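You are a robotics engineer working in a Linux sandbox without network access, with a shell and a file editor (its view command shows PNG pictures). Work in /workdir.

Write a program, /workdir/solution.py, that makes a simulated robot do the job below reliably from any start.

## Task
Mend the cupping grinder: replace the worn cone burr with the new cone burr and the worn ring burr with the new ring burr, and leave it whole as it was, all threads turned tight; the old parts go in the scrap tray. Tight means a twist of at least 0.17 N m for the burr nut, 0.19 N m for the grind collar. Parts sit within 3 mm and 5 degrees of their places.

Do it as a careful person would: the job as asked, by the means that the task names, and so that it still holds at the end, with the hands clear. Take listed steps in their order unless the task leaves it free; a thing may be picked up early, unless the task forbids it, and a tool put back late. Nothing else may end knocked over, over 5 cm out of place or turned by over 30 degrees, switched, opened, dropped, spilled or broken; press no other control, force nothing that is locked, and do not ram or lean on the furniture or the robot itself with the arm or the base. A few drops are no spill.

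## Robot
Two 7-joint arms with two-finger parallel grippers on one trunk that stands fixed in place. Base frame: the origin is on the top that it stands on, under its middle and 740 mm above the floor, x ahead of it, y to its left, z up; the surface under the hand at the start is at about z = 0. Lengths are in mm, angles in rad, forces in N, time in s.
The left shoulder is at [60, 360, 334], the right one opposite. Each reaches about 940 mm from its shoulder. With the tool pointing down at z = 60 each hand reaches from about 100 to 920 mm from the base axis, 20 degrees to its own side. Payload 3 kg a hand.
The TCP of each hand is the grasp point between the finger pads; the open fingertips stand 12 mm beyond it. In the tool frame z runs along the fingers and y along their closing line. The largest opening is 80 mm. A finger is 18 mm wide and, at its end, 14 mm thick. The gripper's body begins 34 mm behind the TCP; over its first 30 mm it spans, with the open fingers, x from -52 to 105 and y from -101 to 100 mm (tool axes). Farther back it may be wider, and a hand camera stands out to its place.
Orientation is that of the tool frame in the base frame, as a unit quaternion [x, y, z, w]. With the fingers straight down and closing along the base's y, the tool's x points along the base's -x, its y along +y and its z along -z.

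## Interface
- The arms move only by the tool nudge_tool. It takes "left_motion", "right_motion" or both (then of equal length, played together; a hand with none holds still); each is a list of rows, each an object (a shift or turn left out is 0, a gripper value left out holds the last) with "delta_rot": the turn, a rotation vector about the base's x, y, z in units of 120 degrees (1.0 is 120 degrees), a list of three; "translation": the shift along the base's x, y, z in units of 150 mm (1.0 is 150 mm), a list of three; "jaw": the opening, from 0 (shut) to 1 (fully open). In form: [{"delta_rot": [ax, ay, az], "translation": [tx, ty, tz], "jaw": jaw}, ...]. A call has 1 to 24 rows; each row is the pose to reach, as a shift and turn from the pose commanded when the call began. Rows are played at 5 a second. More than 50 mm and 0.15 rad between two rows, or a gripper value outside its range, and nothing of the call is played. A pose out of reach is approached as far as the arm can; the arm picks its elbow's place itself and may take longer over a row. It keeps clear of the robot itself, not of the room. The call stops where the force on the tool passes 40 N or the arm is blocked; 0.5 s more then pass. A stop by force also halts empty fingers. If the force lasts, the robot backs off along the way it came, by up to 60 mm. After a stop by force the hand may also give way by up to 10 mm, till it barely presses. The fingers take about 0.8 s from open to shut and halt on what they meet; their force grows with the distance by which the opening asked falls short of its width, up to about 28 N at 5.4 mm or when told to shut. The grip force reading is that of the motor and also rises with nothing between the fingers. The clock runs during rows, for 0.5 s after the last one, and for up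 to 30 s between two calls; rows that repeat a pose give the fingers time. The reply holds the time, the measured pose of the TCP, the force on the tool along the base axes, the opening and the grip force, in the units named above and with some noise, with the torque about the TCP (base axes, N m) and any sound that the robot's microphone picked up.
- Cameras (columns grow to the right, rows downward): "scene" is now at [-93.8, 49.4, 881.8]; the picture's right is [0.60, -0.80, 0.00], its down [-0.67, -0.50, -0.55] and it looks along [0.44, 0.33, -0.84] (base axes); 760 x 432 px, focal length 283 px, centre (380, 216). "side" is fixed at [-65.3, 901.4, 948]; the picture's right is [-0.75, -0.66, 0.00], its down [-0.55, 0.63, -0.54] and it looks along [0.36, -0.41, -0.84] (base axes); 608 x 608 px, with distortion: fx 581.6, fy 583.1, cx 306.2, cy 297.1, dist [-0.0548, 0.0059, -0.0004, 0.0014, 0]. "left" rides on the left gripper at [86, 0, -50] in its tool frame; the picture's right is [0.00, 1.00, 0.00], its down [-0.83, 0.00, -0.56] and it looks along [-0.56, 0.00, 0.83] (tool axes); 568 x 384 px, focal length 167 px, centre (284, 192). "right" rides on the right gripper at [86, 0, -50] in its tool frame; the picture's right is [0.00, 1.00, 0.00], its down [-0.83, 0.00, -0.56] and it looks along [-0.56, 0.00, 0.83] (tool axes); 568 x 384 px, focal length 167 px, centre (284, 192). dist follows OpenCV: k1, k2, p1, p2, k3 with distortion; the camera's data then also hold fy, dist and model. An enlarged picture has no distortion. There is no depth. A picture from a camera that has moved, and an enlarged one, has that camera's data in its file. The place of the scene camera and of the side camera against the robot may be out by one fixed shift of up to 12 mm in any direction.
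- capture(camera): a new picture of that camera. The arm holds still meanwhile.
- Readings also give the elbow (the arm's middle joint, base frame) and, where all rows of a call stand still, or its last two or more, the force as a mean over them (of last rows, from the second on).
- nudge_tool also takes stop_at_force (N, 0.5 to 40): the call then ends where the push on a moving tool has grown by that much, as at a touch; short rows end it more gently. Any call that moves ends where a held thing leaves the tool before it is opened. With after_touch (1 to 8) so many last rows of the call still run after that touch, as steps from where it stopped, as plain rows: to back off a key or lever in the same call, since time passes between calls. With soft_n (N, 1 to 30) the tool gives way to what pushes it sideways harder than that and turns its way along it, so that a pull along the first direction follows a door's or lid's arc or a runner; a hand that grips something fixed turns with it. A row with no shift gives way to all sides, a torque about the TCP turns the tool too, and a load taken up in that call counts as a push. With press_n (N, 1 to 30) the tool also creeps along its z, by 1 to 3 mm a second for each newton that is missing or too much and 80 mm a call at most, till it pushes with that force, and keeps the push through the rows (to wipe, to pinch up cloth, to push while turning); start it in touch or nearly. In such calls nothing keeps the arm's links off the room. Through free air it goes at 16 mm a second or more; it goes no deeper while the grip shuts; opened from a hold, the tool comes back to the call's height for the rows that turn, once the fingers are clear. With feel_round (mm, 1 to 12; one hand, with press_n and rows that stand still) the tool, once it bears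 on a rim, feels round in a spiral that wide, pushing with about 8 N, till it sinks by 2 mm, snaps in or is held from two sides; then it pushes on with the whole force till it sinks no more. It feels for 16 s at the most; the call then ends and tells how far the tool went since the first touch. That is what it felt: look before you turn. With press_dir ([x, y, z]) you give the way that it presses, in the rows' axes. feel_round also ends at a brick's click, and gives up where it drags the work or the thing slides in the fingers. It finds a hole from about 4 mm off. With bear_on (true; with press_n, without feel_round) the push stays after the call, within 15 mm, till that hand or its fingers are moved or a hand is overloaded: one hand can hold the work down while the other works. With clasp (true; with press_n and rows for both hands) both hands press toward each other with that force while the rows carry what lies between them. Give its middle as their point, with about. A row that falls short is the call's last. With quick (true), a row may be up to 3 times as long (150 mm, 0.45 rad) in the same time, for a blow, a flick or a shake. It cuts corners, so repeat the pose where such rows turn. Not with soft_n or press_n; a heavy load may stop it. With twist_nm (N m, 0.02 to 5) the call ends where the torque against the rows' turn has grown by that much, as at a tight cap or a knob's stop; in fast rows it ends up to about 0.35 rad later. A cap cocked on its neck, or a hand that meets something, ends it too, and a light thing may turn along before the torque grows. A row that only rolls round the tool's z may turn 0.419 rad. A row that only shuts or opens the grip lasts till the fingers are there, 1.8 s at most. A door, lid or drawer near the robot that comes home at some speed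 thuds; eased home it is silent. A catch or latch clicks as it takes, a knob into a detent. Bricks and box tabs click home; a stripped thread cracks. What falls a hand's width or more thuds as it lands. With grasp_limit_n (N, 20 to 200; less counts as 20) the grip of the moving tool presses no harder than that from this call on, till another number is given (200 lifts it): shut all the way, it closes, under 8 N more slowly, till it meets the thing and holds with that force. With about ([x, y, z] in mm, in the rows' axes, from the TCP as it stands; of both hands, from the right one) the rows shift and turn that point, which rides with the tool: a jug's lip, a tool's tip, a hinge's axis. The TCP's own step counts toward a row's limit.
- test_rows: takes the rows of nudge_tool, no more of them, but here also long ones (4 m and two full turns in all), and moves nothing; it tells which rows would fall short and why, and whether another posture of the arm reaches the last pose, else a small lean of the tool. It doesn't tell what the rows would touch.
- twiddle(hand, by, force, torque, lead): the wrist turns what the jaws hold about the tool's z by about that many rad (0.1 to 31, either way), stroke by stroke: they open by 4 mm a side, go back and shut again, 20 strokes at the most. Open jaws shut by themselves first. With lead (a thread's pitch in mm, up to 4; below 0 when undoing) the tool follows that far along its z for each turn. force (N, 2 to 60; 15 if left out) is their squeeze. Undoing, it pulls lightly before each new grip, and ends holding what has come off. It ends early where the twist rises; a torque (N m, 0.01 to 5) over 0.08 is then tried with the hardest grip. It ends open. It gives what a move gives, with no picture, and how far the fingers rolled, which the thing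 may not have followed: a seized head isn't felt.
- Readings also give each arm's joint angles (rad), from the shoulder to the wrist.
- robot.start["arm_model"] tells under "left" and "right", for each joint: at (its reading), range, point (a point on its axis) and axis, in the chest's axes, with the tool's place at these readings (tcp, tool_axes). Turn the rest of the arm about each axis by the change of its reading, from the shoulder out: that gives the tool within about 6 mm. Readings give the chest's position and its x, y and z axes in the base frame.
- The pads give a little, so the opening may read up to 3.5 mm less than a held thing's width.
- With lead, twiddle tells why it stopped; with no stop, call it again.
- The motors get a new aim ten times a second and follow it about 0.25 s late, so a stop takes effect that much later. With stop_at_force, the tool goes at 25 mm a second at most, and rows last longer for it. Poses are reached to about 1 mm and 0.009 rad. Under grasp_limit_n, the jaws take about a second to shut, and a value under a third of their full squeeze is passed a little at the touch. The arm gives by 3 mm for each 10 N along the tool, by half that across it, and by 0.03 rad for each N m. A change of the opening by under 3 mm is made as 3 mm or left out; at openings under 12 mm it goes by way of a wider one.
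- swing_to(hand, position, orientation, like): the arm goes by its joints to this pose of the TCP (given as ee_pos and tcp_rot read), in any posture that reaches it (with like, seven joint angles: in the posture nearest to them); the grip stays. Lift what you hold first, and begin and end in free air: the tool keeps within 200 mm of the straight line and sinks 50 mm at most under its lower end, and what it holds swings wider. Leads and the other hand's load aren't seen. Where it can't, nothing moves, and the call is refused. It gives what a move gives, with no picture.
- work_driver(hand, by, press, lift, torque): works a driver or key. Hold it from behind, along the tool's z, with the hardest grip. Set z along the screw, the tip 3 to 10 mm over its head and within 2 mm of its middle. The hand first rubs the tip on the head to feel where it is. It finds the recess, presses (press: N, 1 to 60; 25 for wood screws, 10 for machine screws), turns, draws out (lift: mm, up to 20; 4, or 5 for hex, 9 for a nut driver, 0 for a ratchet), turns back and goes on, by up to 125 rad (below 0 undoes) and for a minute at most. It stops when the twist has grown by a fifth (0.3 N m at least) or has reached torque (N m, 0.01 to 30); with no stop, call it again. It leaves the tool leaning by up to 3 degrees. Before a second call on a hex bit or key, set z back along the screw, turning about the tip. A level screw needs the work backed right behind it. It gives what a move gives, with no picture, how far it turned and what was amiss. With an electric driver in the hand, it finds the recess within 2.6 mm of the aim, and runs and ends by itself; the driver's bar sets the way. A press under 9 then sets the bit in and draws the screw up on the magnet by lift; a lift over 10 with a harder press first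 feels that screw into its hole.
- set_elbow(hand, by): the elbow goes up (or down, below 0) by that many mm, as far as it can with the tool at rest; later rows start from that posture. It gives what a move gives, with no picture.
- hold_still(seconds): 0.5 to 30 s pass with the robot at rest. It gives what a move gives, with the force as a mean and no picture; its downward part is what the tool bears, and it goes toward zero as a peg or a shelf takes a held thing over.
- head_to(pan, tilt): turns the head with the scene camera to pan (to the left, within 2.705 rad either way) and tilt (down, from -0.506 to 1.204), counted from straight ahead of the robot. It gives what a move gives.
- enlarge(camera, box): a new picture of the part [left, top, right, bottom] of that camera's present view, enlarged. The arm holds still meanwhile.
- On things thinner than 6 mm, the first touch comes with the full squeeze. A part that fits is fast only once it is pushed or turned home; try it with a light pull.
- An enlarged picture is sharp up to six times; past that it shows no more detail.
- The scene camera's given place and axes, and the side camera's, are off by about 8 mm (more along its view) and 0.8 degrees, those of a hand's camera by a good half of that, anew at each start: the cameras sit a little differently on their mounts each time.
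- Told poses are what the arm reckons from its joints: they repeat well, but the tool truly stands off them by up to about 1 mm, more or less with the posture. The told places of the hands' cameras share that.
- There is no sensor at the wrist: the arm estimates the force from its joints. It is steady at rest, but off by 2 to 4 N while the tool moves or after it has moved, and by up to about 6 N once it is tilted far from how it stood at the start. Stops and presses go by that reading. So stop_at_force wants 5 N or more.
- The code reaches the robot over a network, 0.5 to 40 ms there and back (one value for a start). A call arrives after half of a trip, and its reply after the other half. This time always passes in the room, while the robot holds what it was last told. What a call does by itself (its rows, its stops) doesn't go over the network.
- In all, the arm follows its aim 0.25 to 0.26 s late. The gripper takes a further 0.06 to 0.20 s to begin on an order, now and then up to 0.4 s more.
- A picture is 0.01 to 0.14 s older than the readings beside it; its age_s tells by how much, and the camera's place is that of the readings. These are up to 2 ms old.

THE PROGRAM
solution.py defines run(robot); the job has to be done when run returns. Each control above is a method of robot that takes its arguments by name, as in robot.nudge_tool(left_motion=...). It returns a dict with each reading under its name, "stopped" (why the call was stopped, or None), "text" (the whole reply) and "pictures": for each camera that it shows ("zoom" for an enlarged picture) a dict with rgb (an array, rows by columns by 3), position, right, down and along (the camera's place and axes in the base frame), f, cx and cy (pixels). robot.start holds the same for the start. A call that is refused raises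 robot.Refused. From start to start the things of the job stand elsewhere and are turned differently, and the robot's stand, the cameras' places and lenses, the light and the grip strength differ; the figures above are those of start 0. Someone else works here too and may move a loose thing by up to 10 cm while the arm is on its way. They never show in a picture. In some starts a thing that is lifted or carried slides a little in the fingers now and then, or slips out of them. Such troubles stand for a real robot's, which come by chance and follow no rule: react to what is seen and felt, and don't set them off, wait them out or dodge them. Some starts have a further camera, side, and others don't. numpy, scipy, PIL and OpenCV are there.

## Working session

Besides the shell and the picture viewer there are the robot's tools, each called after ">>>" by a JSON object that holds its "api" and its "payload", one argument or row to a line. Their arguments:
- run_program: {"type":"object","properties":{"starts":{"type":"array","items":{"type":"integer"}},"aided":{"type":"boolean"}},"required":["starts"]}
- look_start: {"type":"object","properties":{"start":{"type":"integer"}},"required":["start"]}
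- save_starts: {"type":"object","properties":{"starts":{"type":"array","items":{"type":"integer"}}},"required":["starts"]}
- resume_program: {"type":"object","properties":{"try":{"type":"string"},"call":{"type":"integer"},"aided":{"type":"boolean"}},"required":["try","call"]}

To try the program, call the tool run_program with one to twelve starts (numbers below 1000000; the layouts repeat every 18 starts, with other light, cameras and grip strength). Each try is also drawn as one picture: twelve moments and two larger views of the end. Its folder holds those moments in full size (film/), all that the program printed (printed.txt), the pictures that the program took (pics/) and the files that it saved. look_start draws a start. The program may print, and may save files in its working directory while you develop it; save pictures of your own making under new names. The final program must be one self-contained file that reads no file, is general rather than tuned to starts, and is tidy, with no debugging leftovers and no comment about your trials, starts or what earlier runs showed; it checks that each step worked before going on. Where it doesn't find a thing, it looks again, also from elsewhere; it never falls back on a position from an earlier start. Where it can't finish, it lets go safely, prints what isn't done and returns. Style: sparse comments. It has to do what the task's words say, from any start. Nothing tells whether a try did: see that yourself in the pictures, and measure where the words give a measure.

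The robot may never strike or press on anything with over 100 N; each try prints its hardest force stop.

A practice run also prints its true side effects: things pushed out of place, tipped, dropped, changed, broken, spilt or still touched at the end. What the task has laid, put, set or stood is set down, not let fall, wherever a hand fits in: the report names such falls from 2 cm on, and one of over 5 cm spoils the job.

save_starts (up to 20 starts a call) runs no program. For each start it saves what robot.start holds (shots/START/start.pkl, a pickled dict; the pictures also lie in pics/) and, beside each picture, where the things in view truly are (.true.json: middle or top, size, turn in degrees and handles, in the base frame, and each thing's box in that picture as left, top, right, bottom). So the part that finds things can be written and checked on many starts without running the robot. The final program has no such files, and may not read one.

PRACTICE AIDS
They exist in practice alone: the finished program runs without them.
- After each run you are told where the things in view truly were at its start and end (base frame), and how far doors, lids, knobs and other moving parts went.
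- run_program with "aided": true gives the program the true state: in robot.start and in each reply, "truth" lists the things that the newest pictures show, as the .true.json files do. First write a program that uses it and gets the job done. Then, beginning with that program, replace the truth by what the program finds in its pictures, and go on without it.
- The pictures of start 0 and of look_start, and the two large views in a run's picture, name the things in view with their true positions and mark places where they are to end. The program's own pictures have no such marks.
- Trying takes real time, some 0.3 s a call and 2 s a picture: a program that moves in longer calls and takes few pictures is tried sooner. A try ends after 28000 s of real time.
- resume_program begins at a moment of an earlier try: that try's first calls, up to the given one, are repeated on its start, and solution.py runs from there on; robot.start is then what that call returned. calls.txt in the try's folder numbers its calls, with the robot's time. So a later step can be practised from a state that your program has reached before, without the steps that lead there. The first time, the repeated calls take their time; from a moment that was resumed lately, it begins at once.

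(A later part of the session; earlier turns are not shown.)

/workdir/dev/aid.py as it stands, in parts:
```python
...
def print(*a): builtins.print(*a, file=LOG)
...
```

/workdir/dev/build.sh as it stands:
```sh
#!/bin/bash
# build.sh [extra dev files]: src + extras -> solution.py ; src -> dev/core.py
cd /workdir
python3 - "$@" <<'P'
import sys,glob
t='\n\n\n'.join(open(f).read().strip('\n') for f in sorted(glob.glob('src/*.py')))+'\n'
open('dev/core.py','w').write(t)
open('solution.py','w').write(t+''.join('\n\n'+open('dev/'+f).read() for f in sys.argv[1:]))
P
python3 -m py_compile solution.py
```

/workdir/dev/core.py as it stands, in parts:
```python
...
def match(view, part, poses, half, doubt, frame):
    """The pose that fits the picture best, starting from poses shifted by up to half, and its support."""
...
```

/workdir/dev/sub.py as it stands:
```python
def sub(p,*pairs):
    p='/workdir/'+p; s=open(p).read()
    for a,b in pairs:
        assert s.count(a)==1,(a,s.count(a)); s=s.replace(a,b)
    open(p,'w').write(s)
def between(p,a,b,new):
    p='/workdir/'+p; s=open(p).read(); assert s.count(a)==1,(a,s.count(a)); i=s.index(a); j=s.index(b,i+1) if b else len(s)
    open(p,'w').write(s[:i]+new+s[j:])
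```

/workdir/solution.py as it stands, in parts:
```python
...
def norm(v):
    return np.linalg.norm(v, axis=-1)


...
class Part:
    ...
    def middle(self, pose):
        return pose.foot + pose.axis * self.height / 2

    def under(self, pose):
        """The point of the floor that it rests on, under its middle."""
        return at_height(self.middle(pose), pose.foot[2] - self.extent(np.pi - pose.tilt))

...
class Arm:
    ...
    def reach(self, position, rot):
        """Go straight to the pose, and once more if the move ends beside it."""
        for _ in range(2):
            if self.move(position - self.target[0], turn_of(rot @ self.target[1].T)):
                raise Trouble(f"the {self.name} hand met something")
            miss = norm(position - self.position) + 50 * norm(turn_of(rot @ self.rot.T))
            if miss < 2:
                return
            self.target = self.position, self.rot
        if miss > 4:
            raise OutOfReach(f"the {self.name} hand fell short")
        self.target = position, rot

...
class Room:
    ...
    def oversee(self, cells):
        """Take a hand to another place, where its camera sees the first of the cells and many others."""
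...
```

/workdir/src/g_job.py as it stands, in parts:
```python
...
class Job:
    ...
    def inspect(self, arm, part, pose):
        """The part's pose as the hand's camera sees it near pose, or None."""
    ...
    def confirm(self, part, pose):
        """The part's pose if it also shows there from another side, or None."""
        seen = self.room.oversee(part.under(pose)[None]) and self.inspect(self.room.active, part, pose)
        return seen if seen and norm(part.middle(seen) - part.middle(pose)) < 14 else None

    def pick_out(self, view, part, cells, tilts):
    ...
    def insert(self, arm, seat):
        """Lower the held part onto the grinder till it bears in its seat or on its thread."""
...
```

```bash
cd /workdir && cat dev/aid.py; sed -n 35,135p runs/035_start174/calls.txt | cut -c1-160
```

```text
import pickle, time, traceback, builtins
np.set_printoptions(precision=2, suppress=True, linewidth=200)
LOG = open('log.txt', 'w', buffering=1)
def print(*a): builtins.print(*a, file=LOG)
D = dict(n=0, truth=[], rec=[], known={}, t0=time.time(), notes=[], fmax=0)
PARTS = {p.name: p for p in TAKE_OFF + PUT_ON}
def f1(v): return '[' + ' '.join('%.1f' % x for x in v) + ']'
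def f2(v): return '[' + ' '.join('%.2f' % x for x in v) + ']'
_T = Trouble.__init__
def tinit(self, *a):
    _T(self, *a)
    if type(self) is Trouble: print('  TROUBLE', *a); D['notes'].append(f"#{D['n']} {a[0]}")
Trouble.__init__ = tinit
_call = Room.call
def call(self, control, **a):
    D['n'] += 1; D['room'] = self
    try: r = _call(self, control, **a)
    except Trouble as e:
        D['n'] -= 1
        if control == 'swing_to':
            arm = [x for x in self.arms if x.name == a['hand']][0]
            print(f"  #{D['n']} REFUSED {arm.name[0]} {f1(arm.position)}->{f1(a['position'])} q={f2(arm.joints)}->{f2(a['like'])} {arm.part and arm.part.name}")
        else: print(f"  #{D['n']} REFUSED {e}")
        raise
    if 'pictures' in r and r['pictures']:
        D['truth'] = r.get('truth') or []; D['k'] = D.get('k', 0) + 1
        for t in D['truth']: D['known'][t['name']] = t
    if control in ('nudge_tool', 'swing_to'):
        h = a.get('hand') or ('left' if 'left_motion' in a else 'right'); arm = [x for x in self.arms if x.name == h][0]
        extra = [l for l in r['text'].split('\n') if l and not l.startswith(('left_', 'right_', 'chest', 'head pan', 'time', 'left joints', 'right joints', 'stopped', 'stops so far'))]
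        if control == 'swing_to': what = 'swing e=' + f1(arm.position - a['position']) + ' dq=%.2f' % abs(arm.joints - a['like']).max() + ' q=' + f2(arm.joints)
        else:
            rows = a[h + '_motion']; x = rows[-1]
            what = f"n{len(rows)} d={f1(np.array(x['translation'])*150)} rz={x['delta_rot'][2]*TURN/3:.2f}" + (f" jaw={x['jaw']*80:.0f}" if 'jaw' in x else '') + ''.join(f' {k[:5]}={v}' for k, v in a.items() if 'motion' not in k)
        s = r['stopped'] or ''
        print(f"  #{D['n']} t={r['time']:.0f} {h[0]} {what} p={f1(arm.position)} yaw={yaw_of(arm.rot):.2f} tilt={angle_between(arm.rot[:,2],-UP):.2f} F={f1(arm.read('contact_force'))} Tz={arm.twist:.2f} o={arm.opening} g={arm.read('grip_force'):.0f} m={arm.chain.margin(arm.joints):.2f}",
              ('TOUCH' if 'as was asked' in s else 'STOP ' + s[:120]) if s else '', ' | '.join(extra)[:200])
        if s and 'as was asked' not in s and 'left the tool' not in s: D['notes'].append(f"#{D['n']} {s[:90]}")
    return r
Room.call = call
_init = View.__init__
def init(self, picture, mount=None, hand=None, ground=None):
    _init(self, picture, mount, hand, ground); self.n, self.k, self.truth, self.mount = D['n'], D.get('k'), D['truth'], mount
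    self.cam = D['room'].active.name if hand is not None else 'scene'
View.__init__ = init
def tr(view, name): return next((t for t in view.truth if t['name'] == name), None)
def rec(kind, view, **k): D['rec'].append(dict(kind=kind, n=view.n, pic=view.k, cam=view.cam, hand=view.hand, mount=view.mount, ground=view.ground, truth=view.truth, known=dict(D['known']), **k))
def pd(p): return p and (p.foot.copy(), p.axis.copy(), p.lug.copy())
def say(t): return 'unlisted' if t is None else f"{f1(t['centre'])} yaw={t['yaw']:.0f} tilt={t['tilt']}"
_match = match
def match(*a):
    r = _match(*a); D['s'] = r[1]; return r
_part = find_part
def find_part(view, part, poses, half, need):
    D['s'] = 0; r = _part(view, part, poses, half, need); t = tr(view, part.name)
    rec('part', view, part=part.name, poses=[pd(p) for p in poses] if len(poses) < 140 else None, places=np.unique(np.round([part.under(p) for p in poses], 2), axis=0), half=half, need=need, got=pd(r), s=D['s'])
    if r or t or len(poses) < 100: print(f"  V{view.n} {part.name} n={len(poses)} half={half} s={D['s']:.2f}/{need} got={f1(part.middle(r)) + ' tilt=%.0f' % np.degrees(r.tilt) if r else None} truth={say(t)} err={f1(part.middle(r) - t['centre']) if r and t else ''}")
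    return r
_lugs = find_lugs
def find_lugs(view, pose, guess):
    r = _lugs(view, pose, guess); t = min((t for t in view.truth if 'ring burr' in t['name']), key=lambda t: norm(t['centre'] - pose.foot), default=None); rec('lugs', view, part=t and t['name'], pose=pd(pose))
    print(f"  V{view.n} lugs {np.degrees(np.arctan2(r.lug[1], r.lug[0])) % 180:.0f} truth={t and t['yaw'] % 180}")
    return r
_held = find_held
def find_held(view, part, pose):
    r = _held(view, part, pose); t = tr(view, part.name); rec('held', view, part=part.name, pose=pd(pose), got=pd(r)); R = view.hand[1]; mid = part.middle
    print(f"  V{view.n} held {part.name} s={D['s']:.2f}", r and f"moved={f1((mid(r) - mid(pose)) @ R)} tilt={np.degrees(r.tilt):.1f} (was {np.degrees(pose.tilt):.1f})", t and f"err={f1((mid(r or pose) - t['centre']) @ R)} {say(t)} lug={np.degrees(np.arctan2(pose.lug[1], pose.lug[0])):.0f}")
    return r
_tray = find_tray
def find_tray(view, near, half):
    r = _tray(view, near, half); t = tr(view, 'scrap tray'); rec('tray', view, near=near, half=half)
    if r or t: print(f"  V{view.n} tray", r and (f1(r.foot), round(np.degrees(np.arctan2(r.lug[1], r.lug[0]))) % 180), t and (t.get('top') or t['centre'], t['yaw'] % 180))
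    return r
_leaf = find_leaflet
def find_leaflet(view, axis):
    r = _leaf(view, axis); t = D['known'].get('grinder leaflet'); rec('leaflet', view, axis=axis)
    print(f"  V{view.n} leaflet", r and (f1(r[0] + 96.5 * r[1]), round(np.degrees(np.arctan2(r[1][1], r[1][0]))) - 90), say(t))
    return r
_mount = solve_mount
def solve_mount(sightings, height):
    r = _mount(sightings, height)
    if len(sightings) > 3: print(f"  MOUNT {f2(r[0] * [1, 1, 1, 100, 100, 100])} at={f2(r[1])} miss={f1(norm(r[2]))}")
    return r
def traced(name):
    f = getattr(Job, name)
    def g(self, *a, **k):
        print(f"{name} {[getattr(x, 'name', None) or (f1(x) if isinstance(x, np.ndarray) else '') for x in a]} #{D['n']} real={time.time() - D['t0']:.0f} cpu={time.process_time():.0f}")
        try: return f(self, *a, **k)
        except OutOfReach as e: print('  OUT', name, e); raise
    g.__name__ = name; setattr(Job, name, g)
for _n in ('calibrate', 'search', 'search_grinder', 'take', 'set_down', 'lay_aside', 'insert', 'screw_on', 'tighten_nut', 'tighten_collar', 'confirm', 'unscrew', 'remove', 'scrap', 'install', 'recover'): traced(_n)
_recover = Job.recover
def recover(self, part): D['notes'].append(f"#{D['n']} recover {part.name}"); return _recover(self, part)
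Job.recover = recover
_persist = Job.persist
def persist(self, step, part):
    r = self.room; k = len(D.setdefault('states', []))
    D['states'].append(dict(n=D['n'], left=len(self.steps), start={a: b for a, b in r.robot.start.items()} if not k else None, known=dict(D['known']),
        arms=[(a.mount, a.axis, a.target) for a in r.arms], active=r.active.name, room=(r.axis, r.leaflet, pd(r.tray), r.slots, r.clutter.data), poses={p.name: pd(x) for p, x in r.poses.items()}))
    return _persist(self, step, part)
Job.persist = persist
def restore(robot, run_, n):
    S = pickle.load(open(f'/workdir/runs/{run_}/states.pkl', 'rb')); s = S[[s['n'] for s in S].index(n)]
    class First: start = S[0]['start']
    job = Job(First); r = job.room; r.robot = robot; D['room'] = r; D['n'] = s['n']; D['known'] = s['known']; r.call('hold_still', seconds=0.5)
    for a, (a.mount, a.axis, a.target) in zip(r.arms, s['arms']):
        if a.mount is not None: a.lens.remount(a.mount)
        if a.name == s['active']: r.active = a
    r.axis, r.leaflet, t, r.slots, c = s['room']; r.tray = Pose(*t); r.clutter = KDTree(c); r.poses = {PARTS[n]: Pose(*x) for n, x in s['poses'].items()}
    job.steps = job.steps[-s['left']:]
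    return job
_work = Job.work
def work(self):
    try: _work(self); builtins.print('FINISHED', end=' ')
    except Exception as e:
        print('TRACE', ' > '.join(f'{x.name}:{x.lineno}' for x in traceback.extract_tb(e.__traceback__))); builtins.print('FAILED', repr(e), end=' '); raise
Job.work = work
main = run
def run(robot):
    try: main(robot)
    finally:
        builtins.print(D['n'], 'calls, real', round(time.time() - D['t0']), '; '.join(D['notes'])[:700])
        pickle.dump(D['rec'], open('rec.pkl', 'wb')); pickle.dump(D.get('states'), open('states.pkl', 'wb'))
35 58.6 s enlarge
36 60.0 s swing_to
37 60.0 s enlarge
38 63.8 s swing_to
39 63.8 s enlarge
40 64.3 s enlarge
41 64.9 s enlarge
42 65.8 s enlarge
43 66.7 s enlarge
44 70.4 s swing_to
45 70.4 s enlarge
46 74.3 s swing_to
47 74.3 s enlarge
48 74.7 s enlarge
49 75.1 s enlarge
50 75.7 s enlarge
51 76.3 s enlarge
52 76.7 s enlarge
53 77.1 s enlarge
54 77.8 s enlarge
55 78.4 s enlarge
56 78.7 s enlarge
57 79.1 s enlarge
58 79.7 s enlarge
59 80.4 s enlarge
60 80.6 s enlarge
61 81.1 s enlarge
62 81.6 s enlarge
63 82.0 s enlarge
64 82.0 s enlarge
65 82.4 s enlarge
66 83.1 s enlarge
67 83.7 s enlarge
68 84.0 s enlarge
69 84.2 s enlarge
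70 84.8 s enlarge
71 87.7 s swing_to
72 87.7 s enlarge
73 88.1 s enlarge
74 88.8 s enlarge
75 89.4 s enlarge
76 89.7 s enlarge
77 89.9 s enlarge
78 90.4 s enlarge
79 90.8 s enlarge
80 91.2 s enlarge
81 91.5 s enlarge
82 92.0 s enlarge
83 92.2 s enlarge
84 92.4 s enlarge
85 92.8 s enlarge
86 96.9 s swing_to
87 96.9 s enlarge
88 99.1 s swing_to
89 99.1 s enlarge
90 99.4 s enlarge
91 99.9 s enlarge
92 100.5 s enlarge
93 100.8 s enlarge
94 101.0 s enlarge
95 101.5 s enlarge
96 105.3 s swing_to
97 105.3 s enlarge
98 105.5 s enlarge
99 106.0 s enlarge
100 106.5 s enlarge
101 112.4 s swing_to
102 112.4 s enlarge
103 112.6 s enlarge
104 113.0 s enlarge
105 113.4 s enlarge
106 113.8 s enlarge
107 116.6 s swing_to
108 118.9 s swing_to
109 118.9 s enlarge
110 119.0 s enlarge
111 119.3 s enlarge
112 119.5 s enlarge
113 122.6 s swing_to
114 122.6 s enlarge
115 122.7 s enlarge
116 125.6 s swing_to
117 128.6 s swing_to
118 130.6 s swing_to
119 133.5 s swing_to
120 133.5 s enlarge
121 133.7 s enlarge
122 134.1 s enlarge
123 134.6 s enlarge
124 135.2 s enlarge
125 135.5 s enlarge
126 138.6 s swing_to
127 138.7 s enlarge
128 139.1 s enlarge
129 141.5 s swing_to
130 141.5 s enlarge
131 143.8 s swing_to
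132 143.8 s enlarge
133 145.3 s nudge_tool
134 146.0 s nudge_tool
135 147.7 s nudge_tool
```

```bash
cd /workdir && ls runs/035_start174/pics | sed -n 1,60p | tr '\n' ' '; python3 - <<'P'
import glob,re,collections
import numpy as np
d=collections.defaultdict(list)
for f in sorted(glob.glob('runs/03[2-5]_start*/log.txt')):
    for l in open(f):
        m=re.match(r'\s+V(\d+) (.+?) n=(\d+) half=18 s=([\d.]+)/([\d.]+) got=(.*?) truth=(.*)',l)
        if m and float(m[5])>0.31:
            d[(m[2],m[5],m[6]!='None')].append((float(m[4]),f.split('/')[1],m[1]))
for k in sorted(d):
    v=sorted(d[k]); s=np.array([x[0] for x in v])
    print(k,len(v),np.percentile(s,[0,2,10,50,90,98,100]).round(2), v[:3] if k[2] else v[-4:])
P
```

```text
000_left.json 000_left.png 000_right.json 000_right.png 000_scene.json 000_scene.png 000_side.json 000_side.png 009_scene.json 009_scene.png 010_zoom.json 010_zoom.png 014_zoom.json 014_zoom.png 016_zoom.json 016_zoom.png 019_zoom.json 019_zoom.png 021_zoom.json 021_zoom.png 024_zoom.json 024_zoom.png 026_zoom.json 026_zoom.png 034_zoom.json 034_zoom.png 036_zoom.json 036_zoom.png 039_zoom.json 039_zoom.png 041_zoom.json 041_zoom.png 044_zoom.json 044_zoom.png 046_zoom.json 046_zoom.png 049_zoom.json 049_zoom.png 050_zoom.json 050_zoom.png 051_zoom.json 051_zoom.png 052_zoom.json 052_zoom.png 053_zoom.json 053_zoom.png 056_zoom.json 056_zoom.png 058_zoom.json 058_zoom.png 059_zoom.json 059_zoom.png 060_zoom.json 060_zoom.png 061_zoom.json 061_zoom.png 063_zoom.json 063_zoom.png 064_zoom.json 064_zoom.png ('bean hopper', '0.4', True) 93 [0.49 0.51 0.54 0.58 0.61 0.63 0.65] [(0.49, '032_start128', '514'), (0.5, '034_start172', '67'), (0.51, '032_start128', '74')]
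('bean hopper', '0.42', True) 93 [0.5  0.51 0.53 0.58 0.62 0.63 0.64] [(0.5, '033_start150', '88'), (0.51, '034_start164', '499'), (0.51, '034_start169', '89')]
('burr nut', '0.4', True) 99 [0.73 0.78 0.81 0.86 0.91 0.92 0.94] [(0.73, '033_start154', '200'), (0.76, '034_start165', '1073'), (0.78, '033_start151', '372')]
('burr nut', '0.6', False) 3 [0. 0. 0. 0. 0. 0. 0.] [(0.0, '032_start128', '288'), (0.0, '032_start128', '294'), (0.0, '032_start142', '460')]
('burr nut', '0.6', True) 110 [0.7  0.82 0.87 0.92 0.94 0.95 0.96] [(0.7, '032_start128', '301'), (0.77, '032_start128', '299'), (0.82, '032_start141', '239')]
('grind collar', '0.4', True) 94 [0.41 0.45 0.48 0.55 0.65 0.69 0.71] [(0.41, '032_start128', '497'), (0.45, '032_start128', '92'), (0.45, '033_start139', '87')]
('grind collar', '0.48', True) 93 [0.52 0.53 0.55 0.62 0.7  0.73 0.77] [(0.52, '032_start128', '440'), (0.52, '033_start139', '426'), (0.53, '032_start135', '387')]
('hopper lid', '0.4', True) 93 [0.83 0.84 0.86 0.92 0.94 0.95 0.95] [(0.83, '034_start169', '486'), (0.84, '032_start128', '531'), (0.84, '032_start128', '56')]
('hopper lid', '0.6', True) 96 [0.81 0.83 0.84 0.89 0.93 0.94 0.99] [(0.81, '034_start170', '469'), (0.83, '032_start128', '71'), (0.83, '034_start167', '76')]
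('new cone burr', '0.4', True) 47 [0.72 0.74 0.75 0.78 0.81 0.83 0.83] [(0.72, '035_start174', '342'), (0.74, '032_start137', '276'), (0.74, '033_start157', '289')]
('new cone burr', '0.52', False) 176 [0.   0.23 0.28 0.34 0.42 0.48 0.51] [(0.48, '035_start174', '67'), (0.49, '032_start142', '68'), (0.49, '033_start154', '44'), (0.51, '035_start174', '45')]
('new cone burr', '0.52', True) 163 [0.54 0.56 0.64 0.81 0.92 0.94 0.95] [(0.54, '032_start143', '51'), (0.55, '034_start170', '43'), (0.55, '035_start176', '48')]
('new ring burr', '0.4', True) 46 [0.52 0.55 0.56 0.6  0.66 0.66 0.67] [(0.52, '035_start176', '376'), (0.55, '032_start149', '418'), (0.55, '033_start154', '430')]
('new ring burr', '0.52', False) 24 [0.   0.   0.24 0.35 0.43 0.47 0.48] [(0.42, '032_start141', '44'), (0.44, '032_start141', '55'), (0.46, '032_start141', '56'), (0.48, '032_start141', '54')]
('new ring burr', '0.52', True) 179 [0.61 0.66 0.75 0.84 0.88 0.95 0.98] [(0.61, '034_start170', '41'), (0.65, '032_start128', '41'), (0.66, '032_start131', '50')]
('worn cone burr', '0.4', True) 49 [0.68 0.71 0.72 0.77 0.8  0.81 0.81] [(0.68, '034_start165', '228'), (0.71, '032_start137', '234'), (0.71, '033_start139', '239')]
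('worn cone burr', '0.52', True) 47 [0.72 0.74 0.82 0.89 0.91 0.92 0.92] [(0.72, '033_start139', '257'), (0.74, '033_start152', '240'), (0.79, '033_start157', '261')]
('worn ring burr', '0.4', True) 95 [0.5  0.52 0.56 0.6  0.64 0.67 0.69] [(0.5, '033_start154', '181'), (0.51, '033_start175', '140'), (0.52, '035_start176', '132')]
('worn ring burr', '0.52', True) 47 [0.71 0.8  0.84 0.86 0.88 0.89 0.89] [(0.71, '033_start154', '197'), (0.81, '035_start176', '148'), (0.82, '032_start142', '199')]
```

```bash
cd /workdir && python3 - <<'P'
from PIL import Image
fs=['runs/035_start174/pics/051_zoom.png','runs/035_start174/pics/056_zoom.png']
ims=[Image.open(f) for f in fs]
W=sum(i.width for i in ims);H=max(i.height for i in ims)
o=Image.new('RGB',(W,H));x=0
for i in ims:o.paste(i,(x,0));x+=i.width
o.save('/tmp/v174.png')
P
grep -n "V4[0-9] new cone" runs/033_start154/log.txt | cut -c1-200; grep -n "V6[6-9] new cone" runs/032_start142/log.txt | cut -c1-200;  grep -n "V12[0-9] new cone\|V11[0-9] new cone" runs/035_start174/log.txt | cut -c1-200
```

```text
48:  V40 new cone burr n=96 half=18 s=0.71/0.3 got=[362.5 123.6 12.9] tilt=0 truth=[365.0 124.0 11.0] yaw=-67 tilt=0 err=[-2.5 -0.4 1.9]
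49:  V41 new cone burr n=35 half=18 s=0.68/0.52 got=[362.9 123.8 12.4] tilt=1 truth=[365.0 124.0 11.0] yaw=-67 tilt=0 err=[-2.1 -0.2 1.4]
55:  V44 new cone burr n=35 half=18 s=0.49/0.52 got=None truth=[365.0 124.0 11.0] yaw=-67 tilt=0 err=
61:  V47 new cone burr n=48 half=18 s=0.29/0.3 got=None truth=[365.0 124.0 11.0] yaw=-67 tilt=0 err=
63:  V48 new cone burr n=47 half=18 s=0.21/0.3 got=None truth=[365.0 124.0 11.0] yaw=-67 tilt=0 err=
64:  V49 new cone burr n=6 half=18 s=0.28/0.3 got=None truth=[365.0 124.0 11.0] yaw=-67 tilt=0 err=
81:  V66 new cone burr n=44 half=18 s=0.35/0.3 got=[436.8 338.6 10.5] tilt=0 truth=[49.0 661.0 11.0] yaw=-1 tilt=0 err=[387.8 -322.4 -0.5]
82:  V67 new cone burr n=35 half=18 s=0.43/0.52 got=None truth=[49.0 661.0 11.0] yaw=-1 tilt=0 err=
83:  V66 new cone burr n=42 half=18 s=0.33/0.3 got=[453.5 461.4 13.0] tilt=0 truth=[49.0 661.0 11.0] yaw=-1 tilt=0 err=[404.5 -199.6 2.0]
84:  V68 new cone burr n=35 half=18 s=0.49/0.52 got=None truth=[49.0 661.0 11.0] yaw=-1 tilt=0 err=
85:  V66 new cone burr n=39 half=18 s=0.31/0.3 got=[406.0 350.7 10.6] tilt=0 truth=[49.0 661.0 11.0] yaw=-1 tilt=0 err=[357.0 -310.3 -0.4]
86:  V69 new cone burr n=35 half=18 s=0.36/0.52 got=None truth=[49.0 661.0 11.0] yaw=-1 tilt=0 err=
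158:  V110 new cone burr n=35 half=18 s=0.43/0.52 got=None truth=[414.0 215.0 11.0] yaw=-90 tilt=0 err=
160:  V111 new cone burr n=3 half=18 s=0.36/0.3 got=[219.4 458.5 11.1] tilt=0 truth=[414.0 215.0 11.0] yaw=-90 tilt=0 err=[-194.6 243.5 0.1]
161:  V112 new cone burr n=35 half=18 s=0.33/0.52 got=None truth=[414.0 215.0 11.0] yaw=-90 tilt=0 err=
162:  V111 new cone burr n=2 half=18 s=0.29/0.3 got=None truth=[414.0 215.0 11.0] yaw=-90 tilt=0 err=
164:  V114 new cone burr n=1 half=18 s=0.32/0.3 got=[577.4 375.5 12.9] tilt=0 truth=[414.0 215.0 11.0] yaw=-90 tilt=0 err=[163.4 160.5 1.9]
165:  V115 new cone burr n=35 half=18 s=0.28/0.52 got=None truth=[414.0 215.0 11.0] yaw=-90 tilt=0 err=
166:  V114 new cone burr n=0 half=18 s=0.00/0.3 got=None truth=[414.0 215.0 11.0] yaw=-90 tilt=0 err=
171:  V120 new cone burr n=1 half=18 s=0.21/0.3 got=None truth=[414.0 215.0 11.0] yaw=-90 tilt=0 err=
172:  V121 new cone burr n=65 half=18 s=0.34/0.3 got=[458.1 -269.3 11.0] tilt=0 truth=[414.0 215.0 11.0] yaw=-90 tilt=0 err=[44.1 -484.3 -0.0]
173:  V122 new cone burr n=35 half=18 s=0.33/0.52 got=None truth=[414.0 215.0 11.0] yaw=-90 tilt=0 err=
174:  V121 new cone burr n=61 half=18 s=0.39/0.3 got=[478.4 -139.4 10.5] tilt=0 truth=[414.0 215.0 11.0] yaw=-90 tilt=0 err=[64.4 -354.4 -0.5]
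175:  V123 new cone burr n=35 half=18 s=0.28/0.52 got=None truth=[414.0 215.0 11.0] yaw=-90 tilt=0 err=
176:  V121 new cone burr n=59 half=18 s=0.31/0.3 got=[491.3 13.3 10.8] tilt=0 truth=[414.0 215.0 11.0] yaw=-90 tilt=0 err=[77.3 -201.7 -0.2]
177:  V124 new cone burr n=35 half=18 s=0.38/0.52 got=None truth=[414.0 215.0 11.0] yaw=-90 tilt=0 err=
178:  V125 new cone burr n=27 half=18 s=0.28/0.3 got=None truth=[414.0 215.0 11.0] yaw=-90 tilt=0 err=
180:  V127 new cone burr n=107 half=18 s=0.53/0.3 got=[413.5 215.1 10.8] tilt=0 truth=[414.0 215.0 11.0] yaw=-90 tilt=0 err=[-0.5 0.1 -0.2]
181:  V128 new cone burr n=35 half=18 s=0.74/0.52 got=[415.2 215.9 9.0] tilt=1 truth=[414.0 215.0 11.0] yaw=-90 tilt=0 err=[1.2 0.9 -2.0]
```

View /tmp/v174.png

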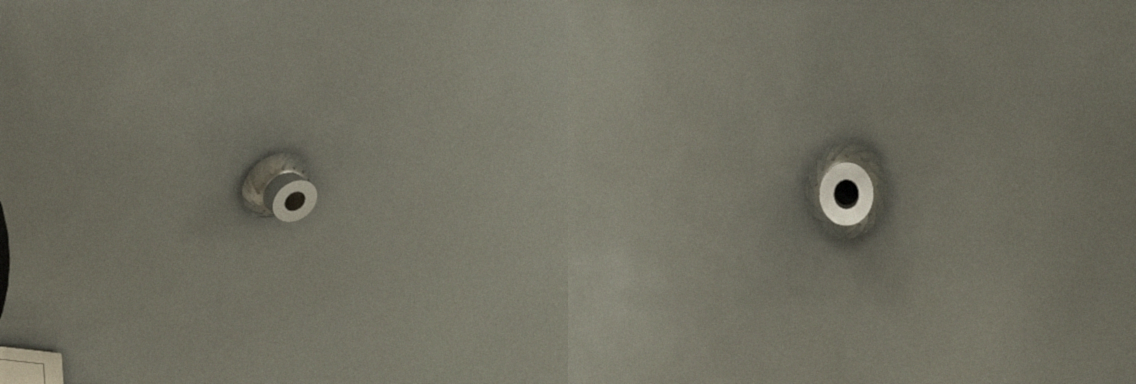

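```bash
cd /workdir && python3 - <<'P'
import sys; sys.path.insert(0,'dev')
from sub import sub
sub('src/g_job.py', ('''        seen = self.room.oversee(part.under(pose)[None]) and self.inspect(self.room.active, part, pose)
        return seen if seen and norm(part.middle(seen) - part.middle(pose)) < 14 else None
''','''        for _ in range(2):
            seen = self.room.oversee(part.under(pose)[None]) and self.inspect(self.room.active, part, pose)
            if seen and norm(part.middle(seen) - part.middle(pose)) < 14:
                return seen
        return None
'''))
P
dev/build.sh && grep -n "truth\|open(\|pickle" solution.py; wc -l solution.py
```

```text
1636 solution.py
```

>>> {"api": "run_program", "payload": {
  "starts": [185,186,187,188,189,190,191,192,193,194,195,196]
}}

```text
start 185: the program ran to its end; ended at 24 s after 27 calls; force stops 0; side effects: none; picture: runs/036_start185/film.png
truly, at the start (base frame, mm): new cone burr middle [280.0, 305.0, 11.0], turned -77.0 degrees; new ring burr middle [167.0, 455.0, 11.0], turned -27.0 degrees; bean hopper middle [356.0, 100.0, 196.0], turned -90.0 degrees; hopper lid middle [356.0, 100.0, 245.0], turned -90.0 degrees; grind collar middle [356.0, 100.0, 144.0], turned -90.0 degrees; scrap tray top [392.0, -239.0, 4.0], turned -64.0 degrees; grinder leaflet middle [598.0, 169.0, 133.0], turned -87.0 degrees
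truly, at the end (base frame, mm): new cone burr middle [280.0, 305.0, 11.0], turned -77.0 degrees; new ring burr middle [167.0, 455.0, 11.0], turned -27.0 degrees; bean hopper middle [356.0, 100.0, 196.0], turned -90.0 degrees; hopper lid middle [356.0, 100.0, 245.0], turned -90.0 degrees; grind collar middle [356.0, 100.0, 144.0], turned -90.0 degrees; scrap tray top [392.0, -239.0, 4.0], turned -64.0 degrees
Stopped because the grinder was not found. Not done: remove the hopper lid, remove the bean hopper, remove the grind collar, scrap the worn ring burr, remove the burr nut, scrap the worn cone burr, install the new cone burr, install the burr nut, install the new ring burr, install the grind collar, install the bean hopper, install the hopper lid

start 186: the program ran to its end; ended at 708 s after 483 calls; force stops 0; side effects: none; picture: runs/036_start186/film.png
truly, at the start (base frame, mm): new cone burr middle [250.0, 151.0, 11.0], turned -173.0 degrees; new ring burr middle [405.0, 105.0, 11.0], turned -103.0 degrees; bean hopper middle [356.0, 0.0, 196.0], turned -90.0 degrees; hopper lid middle [356.0, 0.0, 245.0], turned -90.0 degrees; grind collar middle [356.0, 0.0, 144.0], turned -90.0 degrees; scrap tray top [219.0, -202.0, 4.0], turned -69.0 degrees; grinder leaflet middle [586.0, 26.0, 133.0], turned -97.0 degrees
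truly, at the end (base frame, mm): new cone burr middle [356.0, 0.0, 140.0], turned 26.0 degrees; new ring burr middle [356.0, 0.0, 140.0], turned -90.0 degrees; bean hopper middle [356.0, 0.0, 196.0], turned 148.0 degrees; hopper lid middle [357.0, 0.0, 245.0], turned -30.0 degrees; grind collar middle [356.0, 0.0, 144.0], turned -147.0 degrees; worn cone burr middle [228.0, -232.0, 15.0], turned -180.0 degrees; worn ring burr middle [209.0, -184.0, 15.0], turned -120.0 degrees; scrap tray top [219.0, -202.0, 4.0], turned -69.0 degrees

start 187: the program ran to its end; ended at 715 s after 475 calls; force stops 0; side effects: none; picture: runs/036_start187/film.png
truly, at the start (base frame, mm): new cone burr middle [353.0, 357.0, 11.0], turned -109.0 degrees; new ring burr middle [371.0, 287.0, 11.0], turned 148.0 degrees; bean hopper middle [356.0, 100.0, 196.0], turned -90.0 degrees; hopper lid middle [356.0, 100.0, 245.0], turned -90.0 degrees; grind collar middle [356.0, 100.0, 144.0], turned -90.0 degrees; scrap tray top [219.0, -216.0, 4.0], turned -93.0 degrees
truly, at the end (base frame, mm): new cone burr middle [356.0, 100.0, 140.0], turned -4.0 degrees; new ring burr middle [356.0, 100.0, 140.0], turned 90.0 degrees; bean hopper middle [357.0, 100.0, 196.0], turned 137.0 degrees; hopper lid middle [357.0, 100.0, 245.0], turned -119.0 degrees; grind collar middle [356.0, 100.0, 144.0], turned 180.0 degrees; worn cone burr middle [219.0, -247.0, 15.0], turned 120.0 degrees; worn ring burr middle [226.0, -197.0, 15.0], turned 165.0 degrees; scrap tray top [219.0, -216.0, 4.0], turned -93.0 degrees

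start 188: the program ran to its end; ended at 772 s after 520 calls; force stops 0; side effects: none; picture: runs/036_start188/film.png
truly, at the start (base frame, mm): new cone burr middle [303.0, 245.0, 11.0], turned 163.0 degrees; new ring burr middle [204.0, 256.0, 11.0], turned 71.0 degrees; bean hopper middle [306.0, 50.0, 196.0], turned -90.0 degrees; hopper lid middle [306.0, 50.0, 245.0], turned -90.0 degrees; grind collar middle [306.0, 50.0, 144.0], turned -90.0 degrees; scrap tray top [191.0, -250.0, 4.0], turned -124.0 degrees; grinder leaflet middle [508.0, -74.0, 133.0], turned -81.0 degrees
truly, at the end (base frame, mm): new cone burr middle [306.0, 50.0, 140.0], turned 87.0 degrees; new ring burr middle [306.0, 50.0, 140.0], turned 90.0 degrees; bean hopper middle [306.0, 49.0, 196.0], turned -32.0 degrees; hopper lid middle [306.0, 50.0, 245.0], turned -140.0 degrees; grind collar middle [306.0, 50.0, 144.0], turned -6.0 degrees; worn cone burr middle [172.0, -276.0, 15.0], turned 105.0 degrees; worn ring burr middle [200.0, -236.0, 15.0], turned -135.0 degrees; scrap tray top [191.0, -250.0, 4.0], turned -124.0 degrees

start 189: the program ran to its end; ended at 765 s after 527 calls; force stops 0; side effects: none; picture: runs/036_start189/film.png
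truly, at the start (base frame, mm): new cone burr middle [235.0, 125.0, 11.0], turned -164.0 degrees; new ring burr middle [402.0, 294.0, 11.0], turned -27.0 degrees; bean hopper middle [356.0, 0.0, 196.0], turned -90.0 degrees; hopper lid middle [356.0, 0.0, 245.0], turned -90.0 degrees; grind collar middle [356.0, 0.0, 144.0], turned -90.0 degrees; scrap tray top [284.0, -196.0, 4.0], turned -91.0 degrees; grinder leaflet middle [579.0, -66.0, 133.0], turned -85.0 degrees
truly, at the end (base frame, mm): new cone burr middle [356.0, 0.0, 140.0], turned 30.0 degrees; new ring burr middle [356.0, 0.0, 140.0], turned -89.0 degrees; bean hopper middle [356.0, 0.0, 196.0], turned -106.0 degrees; hopper lid middle [356.0, 0.0, 245.0], turned -90.0 degrees; grind collar middle [356.0, 0.0, 144.0], turned -147.0 degrees; worn cone burr middle [283.0, -225.0, 15.0], turned 165.0 degrees; worn ring burr middle [276.0, -172.0, 15.0], turned -115.0 degrees; scrap tray top [284.0, -196.0, 4.0], turned -91.0 degrees

start 190: the program ran to its end; ended at 786 s after 539 calls; force stops 0; side effects: none; picture: runs/036_start190/film.png
truly, at the start (base frame, mm): new cone burr middle [365.0, 124.0, 11.0], turned -67.0 degrees; new ring burr middle [230.0, 135.0, 11.0], turned -27.0 degrees; bean hopper middle [356.0, 0.0, 196.0], turned -90.0 degrees; hopper lid middle [356.0, 0.0, 245.0], turned -90.0 degrees; grind collar middle [356.0, 0.0, 144.0], turned -90.0 degrees; scrap tray top [330.0, -184.0, 4.0], turned -67.0 degrees; grinder leaflet middle [579.0, 53.0, 133.0], turned -79.0 degrees
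truly, at the end (base frame, mm): new ring burr middle [356.0, 0.0, 140.0], turned 90.0 degrees; bean hopper middle [356.0, 1.0, 196.0], turned -179.0 degrees; hopper lid middle [356.0, 0.0, 245.0], turned 45.0 degrees; grind collar middle [356.0, 0.0, 144.0], turned -23.0 degrees; worn cone burr middle [319.0, -157.0, 15.0], turned 180.0 degrees; worn ring burr middle [337.0, -207.0, 15.0], turned -90.0 degrees; scrap tray top [330.0, -184.0, 4.0], turned -67.0 degrees

start 191: the program ran to its end; ended at 840 s after 574 calls; force stops 0; side effects: none; picture: runs/036_start191/film.png
truly, at the start (base frame, mm): new cone burr middle [313.0, 521.0, 11.0], turned 172.0 degrees; new ring burr middle [97.0, 481.0, 11.0], turned -171.0 degrees; bean hopper middle [356.0, 200.0, 196.0], turned -90.0 degrees; hopper lid middle [356.0, 200.0, 245.0], turned -90.0 degrees; grind collar middle [356.0, 200.0, 144.0], turned -90.0 degrees; scrap tray top [414.0, -77.0, 4.0], turned -92.0 degrees; grinder leaflet middle [600.0, 121.0, 133.0], turned -92.0 degrees
truly, at the end (base frame, mm): new cone burr middle [356.0, 200.0, 140.0], turned -38.0 degrees; new ring burr middle [356.0, 200.0, 140.0], turned -91.0 degrees; bean hopper middle [356.0, 200.0, 196.0], turned -104.0 degrees; hopper lid middle [356.0, 201.0, 245.0], turned -135.0 degrees; grind collar middle [356.0, 200.0, 144.0], turned -36.0 degrees; worn cone burr middle [411.0, -107.0, 15.0], turned 172.0 degrees; worn ring burr middle [423.0, -57.0, 15.0], turned -60.0 degrees; scrap tray top [414.0, -77.0, 4.0], turned -92.0 degrees

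start 192: the program ran to its end; ended at 719 s after 488 calls; force stops 0; side effects: none; picture: runs/036_start192/film.png
truly, at the start (base frame, mm): new cone burr middle [414.0, 215.0, 11.0], turned -90.0 degrees; new ring burr middle [186.0, 196.0, 11.0], turned -91.0 degrees; bean hopper middle [356.0, 0.0, 196.0], turned -90.0 degrees; hopper lid middle [356.0, 0.0, 245.0], turned -90.0 degrees; grind collar middle [356.0, 0.0, 144.0], turned -90.0 degrees; scrap tray top [284.0, -248.0, 4.0], turned -128.0 degrees
truly, at the end (base frame, mm): new cone burr middle [356.0, 0.0, 140.0], turned -106.0 degrees; new ring burr middle [357.0, 0.0, 140.0], turned -90.0 degrees; bean hopper middle [356.0, -1.0, 196.0], turned -104.0 degrees; hopper lid middle [356.0, 0.0, 245.0], turned 60.0 degrees; grind collar middle [356.0, 0.0, 144.0], turned 3.0 degrees; worn cone burr middle [254.0, -263.0, 15.0], turned -105.0 degrees; worn ring burr middle [295.0, -234.0, 15.0], turned 45.0 degrees; scrap tray top [284.0, -248.0, 4.0], turned -128.0 degrees

start 193: the program ran to its end; ended at 802 s after 523 calls; force stops 0; side effects: none; picture: runs/036_start193/film.png
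truly, at the start (base frame, mm): new cone burr middle [304.0, 398.0, 11.0], turned 86.0 degrees; new ring burr middle [72.0, 114.0, 11.0], turned -14.0 degrees; bean hopper middle [256.0, 50.0, 196.0], turned -90.0 degrees; hopper lid middle [256.0, 50.0, 245.0], turned -90.0 degrees; grind collar middle [256.0, 50.0, 144.0], turned -90.0 degrees; scrap tray top [136.0, -220.0, 4.0], turned -63.0 degrees; grinder leaflet middle [444.0, 40.0, 133.0], turned -87.0 degrees
truly, at the end (base frame, mm): new cone burr middle [256.0, 50.0, 140.0], turned -109.0 degrees; new ring burr middle [256.0, 50.0, 140.0], turned 90.0 degrees; bean hopper middle [256.0, 50.0, 196.0], turned -47.0 degrees; hopper lid middle [256.0, 50.0, 245.0], turned 90.0 degrees; grind collar middle [256.0, 50.0, 144.0], turned 156.0 degrees; worn cone burr middle [149.0, -248.0, 15.0], turned 105.0 degrees; worn ring burr middle [130.0, -200.0, 15.0], turned -75.0 degrees; scrap tray top [136.0, -220.0, 4.0], turned -63.0 degrees

start 194: the program ran to its end; ended at 726 s after 478 calls; force stops 0; side effects: none; picture: runs/036_start194/film.png
truly, at the start (base frame, mm): new cone burr middle [319.0, 269.0, 11.0], turned -146.0 degrees; new ring burr middle [256.0, 200.0, 11.0], turned 100.0 degrees; bean hopper middle [356.0, 50.0, 196.0], turned -90.0 degrees; hopper lid middle [356.0, 50.0, 245.0], turned -90.0 degrees; grind collar middle [356.0, 50.0, 144.0], turned -90.0 degrees; scrap tray top [356.0, -227.0, 4.0], turned -53.0 degrees; grinder leaflet middle [584.0, -42.0, 133.0], turned -93.0 degrees
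truly, at the end (base frame, mm): new ring burr middle [356.0, 50.0, 140.0], turned 88.0 degrees; bean hopper middle [356.0, 50.0, 196.0], turned 30.0 degrees; hopper lid middle [356.0, 51.0, 245.0], turned -150.0 degrees; grind collar middle [356.0, 50.0, 144.0], turned -31.0 degrees; worn cone burr middle [375.0, -251.0, 15.0], turned 180.0 degrees; worn ring burr middle [342.0, -214.0, 15.0], turned 135.0 degrees; scrap tray top [356.0, -227.0, 4.0], turned -53.0 degrees

start 195: the program ran to its end; ended at 758 s after 514 calls; force stops 0; side effects: none; picture: runs/036_start195/film.png
truly, at the start (base frame, mm): new cone burr middle [238.0, 259.0, 11.0], turned 115.0 degrees; new ring burr middle [215.0, 436.0, 11.0], turned 36.0 degrees; bean hopper middle [356.0, 100.0, 196.0], turned -90.0 degrees; hopper lid middle [356.0, 100.0, 245.0], turned -90.0 degrees; grind collar middle [356.0, 100.0, 144.0], turned -90.0 degrees; scrap tray top [288.0, -199.0, 4.0], turned -98.0 degrees; grinder leaflet middle [587.0, -20.0, 133.0], turned -94.0 degrees
truly, at the end (base frame, mm): new cone burr middle [356.0, 100.0, 140.0], turned 41.0 degrees; new ring burr middle [356.0, 100.0, 140.0], turned 90.0 degrees; bean hopper middle [356.0, 100.0, 196.0], turned -89.0 degrees; hopper lid middle [355.0, 100.0, 245.0], turned 120.0 degrees; grind collar middle [356.0, 100.0, 144.0], turned -13.0 degrees; worn cone burr middle [292.0, -170.0, 15.0], turned -150.0 degrees; worn ring burr middle [283.0, -223.0, 15.0], turned -90.0 degrees; scrap tray top [288.0, -199.0, 4.0], turned -98.0 degrees

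start 196: the program ran to its end; ended at 900 s after 577 calls; force stops 0; side effects: none; picture: runs/036_start196/film.png
truly, at the start (base frame, mm): new cone burr middle [50.0, 661.0, 11.0], turned -1.0 degrees; new ring burr middle [374.0, 550.0, 11.0], turned -20.0 degrees; bean hopper middle [306.0, 350.0, 196.0], turned -90.0 degrees; hopper lid middle [306.0, 350.0, 245.0], turned -90.0 degrees; grind collar middle [306.0, 350.0, 144.0], turned -90.0 degrees; scrap tray top [249.0, 144.0, 4.0], turned -101.0 degrees; grinder leaflet middle [512.0, 256.0, 133.0], turned -99.0 degrees
truly, at the end (base frame, mm): new cone burr middle [306.0, 350.0, 140.0], turned 149.0 degrees; new ring burr middle [306.0, 350.0, 140.0], turned 90.0 degrees; bean hopper middle [306.0, 350.0, 196.0], turned -76.0 degrees; hopper lid middle [306.0, 350.0, 245.0], turned 177.0 degrees; grind collar middle [306.0, 350.0, 144.0], turned -36.0 degrees; worn cone burr middle [242.0, 116.0, 15.0], turned 30.0 degrees; worn ring burr middle [249.0, 164.0, 15.0], turned -90.0 degrees; scrap tray top [249.0, 144.0, 4.0], turned -101.0 degrees
```

```bash
cd /workdir && ls runs/036_start185 runs/036_start185/pics && cat runs/036_start185/calls.txt && cat runs/036_start185/printed.txt | cut -c1-300
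```

```text
runs/036_start185:
calls.txt
film
film.png
pics
printed.txt
solution.py

runs/036_start185/pics:
000_left.json
000_left.png
000_right.json
000_right.png
000_scene.json
000_scene.png
000_side.json
000_side.png
009_scene.json
009_scene.png
010_zoom.json
010_zoom.png
011_zoom.json
011_zoom.png
012_zoom.json
012_zoom.png
014_scene.json
014_scene.png
015_zoom.json
015_zoom.png
016_zoom.json
016_zoom.png
017_zoom.json
017_zoom.png
019_scene.json
019_scene.png
020_zoom.json
020_zoom.png
021_zoom.json
021_zoom.png
022_zoom.json
022_zoom.png
024_scene.json
024_scene.png
025_zoom.json
025_zoom.png
026_zoom.json
026_zoom.png
027_zoom.json
027_zoom.png
1 2.6 s swing_to
2 5.0 s swing_to
3 6.6 s swing_to
4 9.2 s swing_to
5 12.0 s swing_to
6 13.0 s head_to
7 13.0 s capture
8 13.1 s enlarge
9 13.5 s enlarge
10 14.0 s enlarge
11 15.6 s head_to
12 15.6 s capture
13 15.6 s enlarge
14 16.0 s enlarge
15 16.5 s enlarge
16 18.3 s head_to
17 18.3 s capture
18 18.4 s enlarge
19 18.7 s enlarge
20 19.1 s enlarge
21 21.4 s head_to
22 21.5 s capture
23 21.5 s enlarge
24 21.9 s enlarge
25 22.3 s enlarge
26 23.4 s swing_to
27 24.2 s swing_to
Stopped because the grinder was not found. Not done: remove the hopper lid, remove the bean hopper, remove the grind collar, scrap the worn ring burr, remove the burr nut, scrap the worn cone burr, install the new cone burr, install the burr nut, install the new ring burr, install the grind collar, 
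```

```bash
cd /workdir && python3 - <<'P'
from PIL import Image
d='runs/036_start185/pics/'
fs=['009_scene','010_zoom','014_scene','015_zoom']
ims=[Image.open(d+f+'.png') for f in fs]
w,h=ims[0].size
o=Image.new('RGB',(2*w,2*h))
for k,i in enumerate(ims):o.paste(i,((k%2)*w,(k//2)*h))
o.save('/tmp/v185.png'); print([i.size for i in ims])
P
cat runs/036_start185/pics/010_zoom.json; cat dev/recs.py; ls dev
```

```text
[(760, 432), (760, 432), (760, 432), (760, 432)]
{"position": [-85.4, 16.6, 875.8], "right": [0.2172, -0.9761, 0.0], "down": [-0.8538, -0.19, -0.4848], "along": [0.4732, 0.1053, -0.8746], "f": 689.6, "cx": 380.0, "cy": 263.2, "age_s": 0.047}import sys,glob,pickle,os,json
sys.path.insert(0,'/workdir/dev')
from core import *
from v0 import load
np.set_printoptions(precision=2,suppress=True,linewidth=200)
PARTS={p.name:p for p in TAKE_OFF+PUT_ON}
def records(pat,kinds=None):
    for d in sorted(glob.glob('/workdir/runs/'+pat)):
        if not os.path.exists(d+'/rec.pkl'): continue
        files=[f for f in sorted(glob.glob(d+'/pics/*.png'),key=lambda f:int(os.path.basename(f).split('_')[0])) if not os.path.basename(f).startswith('000_')]
        R=pickle.load(open(d+'/rec.pkl','rb')); mounts=pickle.load(open(d+'/mounts.pkl','rb')) if os.path.exists(d+'/mounts.pkl') else {r['cam']:r['mount'] for r in R if r['kind']=='mount'}
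        for r in R:
            if r['kind']=='mount' or (kinds and r['kind'] not in kinds): continue
            r['run']=os.path.basename(d); r['file']=files[r['pic']-1]; r['cal']=r['mount'] is not None
            r['mount']=mounts.get(r['cam'],r['mount']); r['t']=next((t for t in r['truth'] if t['name']==r.get('part')),None)
            yield r
import functools
@functools.cache
def ground_of(d,cam): 
    im=load(f'{d}/000_{cam}.png')['rgb']; return np.median(im,(0,1))
def view_of(r): return View(load(r['file']),r['mount'],r['hand'],r['ground'] if 'ground' in r else ground_of(os.path.dirname(r['file']),r['cam']) if r['cam']!='scene' else None)
def true_pose(r):
    p=PARTS[r['part']]; return Pose(np.array(r['t']['centre'],float)-p.height/2*UP,lug=heading(np.radians(r['t']['yaw'])))
def draw(r,view,sets,box=None,gain=None):
    im=load(r['file'])['rgb'].astype(np.float32)
    if box is not None:
        c,rad=box; u=view.project(c); h=rad*view.scale(c); k=380/(2*h)
    else: u=view.size/2; k=1; h=None
    W,H=(380,380) if h else view.size
    M=np.float32([[k,0,W/2-k*u[0]],[0,k,H/2-k*u[1]]]); im=cv2.warpAffine(im,M,(int(W),int(H)),flags=cv2.INTER_CUBIC)
    im=np.uint8(np.clip(255*(np.clip(im,0,255)/255)**(gain or 0.7),0,255)).copy()
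    for pts,col in sets:
        for q in view.project(pts)@M[:,:2].T+M[:,2]: cv2.circle(im,(int(round(q[0]*4)),int(round(q[1]*4))),4,col,-1,cv2.LINE_AA,2)
    cv2.putText(im,f"{r['run'][-2:]} {r['n']}",(3,12),0,0.45,(255,255,0)); return im
def sheet(ims,cols,name='/workdir/pics/m.png'):
    H=max(i.shape[0] for i in ims); W=max(i.shape[1] for i in ims); rows=-(-len(ims)//cols); S=np.zeros((rows*H,cols*W,3),np.uint8)
    for k,i in enumerate(ims): S[k//cols*H:k//cols*H+i.shape[0],k%cols*W:k%cols*W+i.shape[1]]=i
    cv2.imwrite(name,S[...,::-1])
aid.py
build.sh
core.py
e1.py
e2.py
e3.py
e4.py
e5.py
e6.py
e7.py
e8.py
e9.py
fake.py
fk.sh
kin.py
m7.npy
mk.sh
mont.py
mounts.pkl
nut.py
off.py
pp.sh
recs.py
res.py
smoke.py
sub.py
t_ba.py
t_base.py
t_block.py
t_cal.py
t_close.py
t_clut.py
t_cost.py
t_dbg.py
t_dbg2.py
t_dbg3.py
t_dim.py
t_facts.py
t_fore.py
t_fore2.py
t_held.py
t_held2.py
t_hop.py
t_hop2.py
t_keep.py
t_kin.py
t_leaf.py
t_look.py
t_lug.py
t_lug2.py
t_lug3.py
t_lug4.py
t_lug5.py
t_lying.py
t_m2.py
t_mast.py
t_noise.py
t_nut.py
t_nut2.py
t_park.py
t_prof.py
t_re.py
t_room.py
t_room2.py
t_room3.py
t_scene.py
t_show.py
t_show2.py
t_sup.py
t_sup2.py
t_tray.py
t_v1.py
t_wall.py
t_wide.py
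v0.py
xlib.py
```

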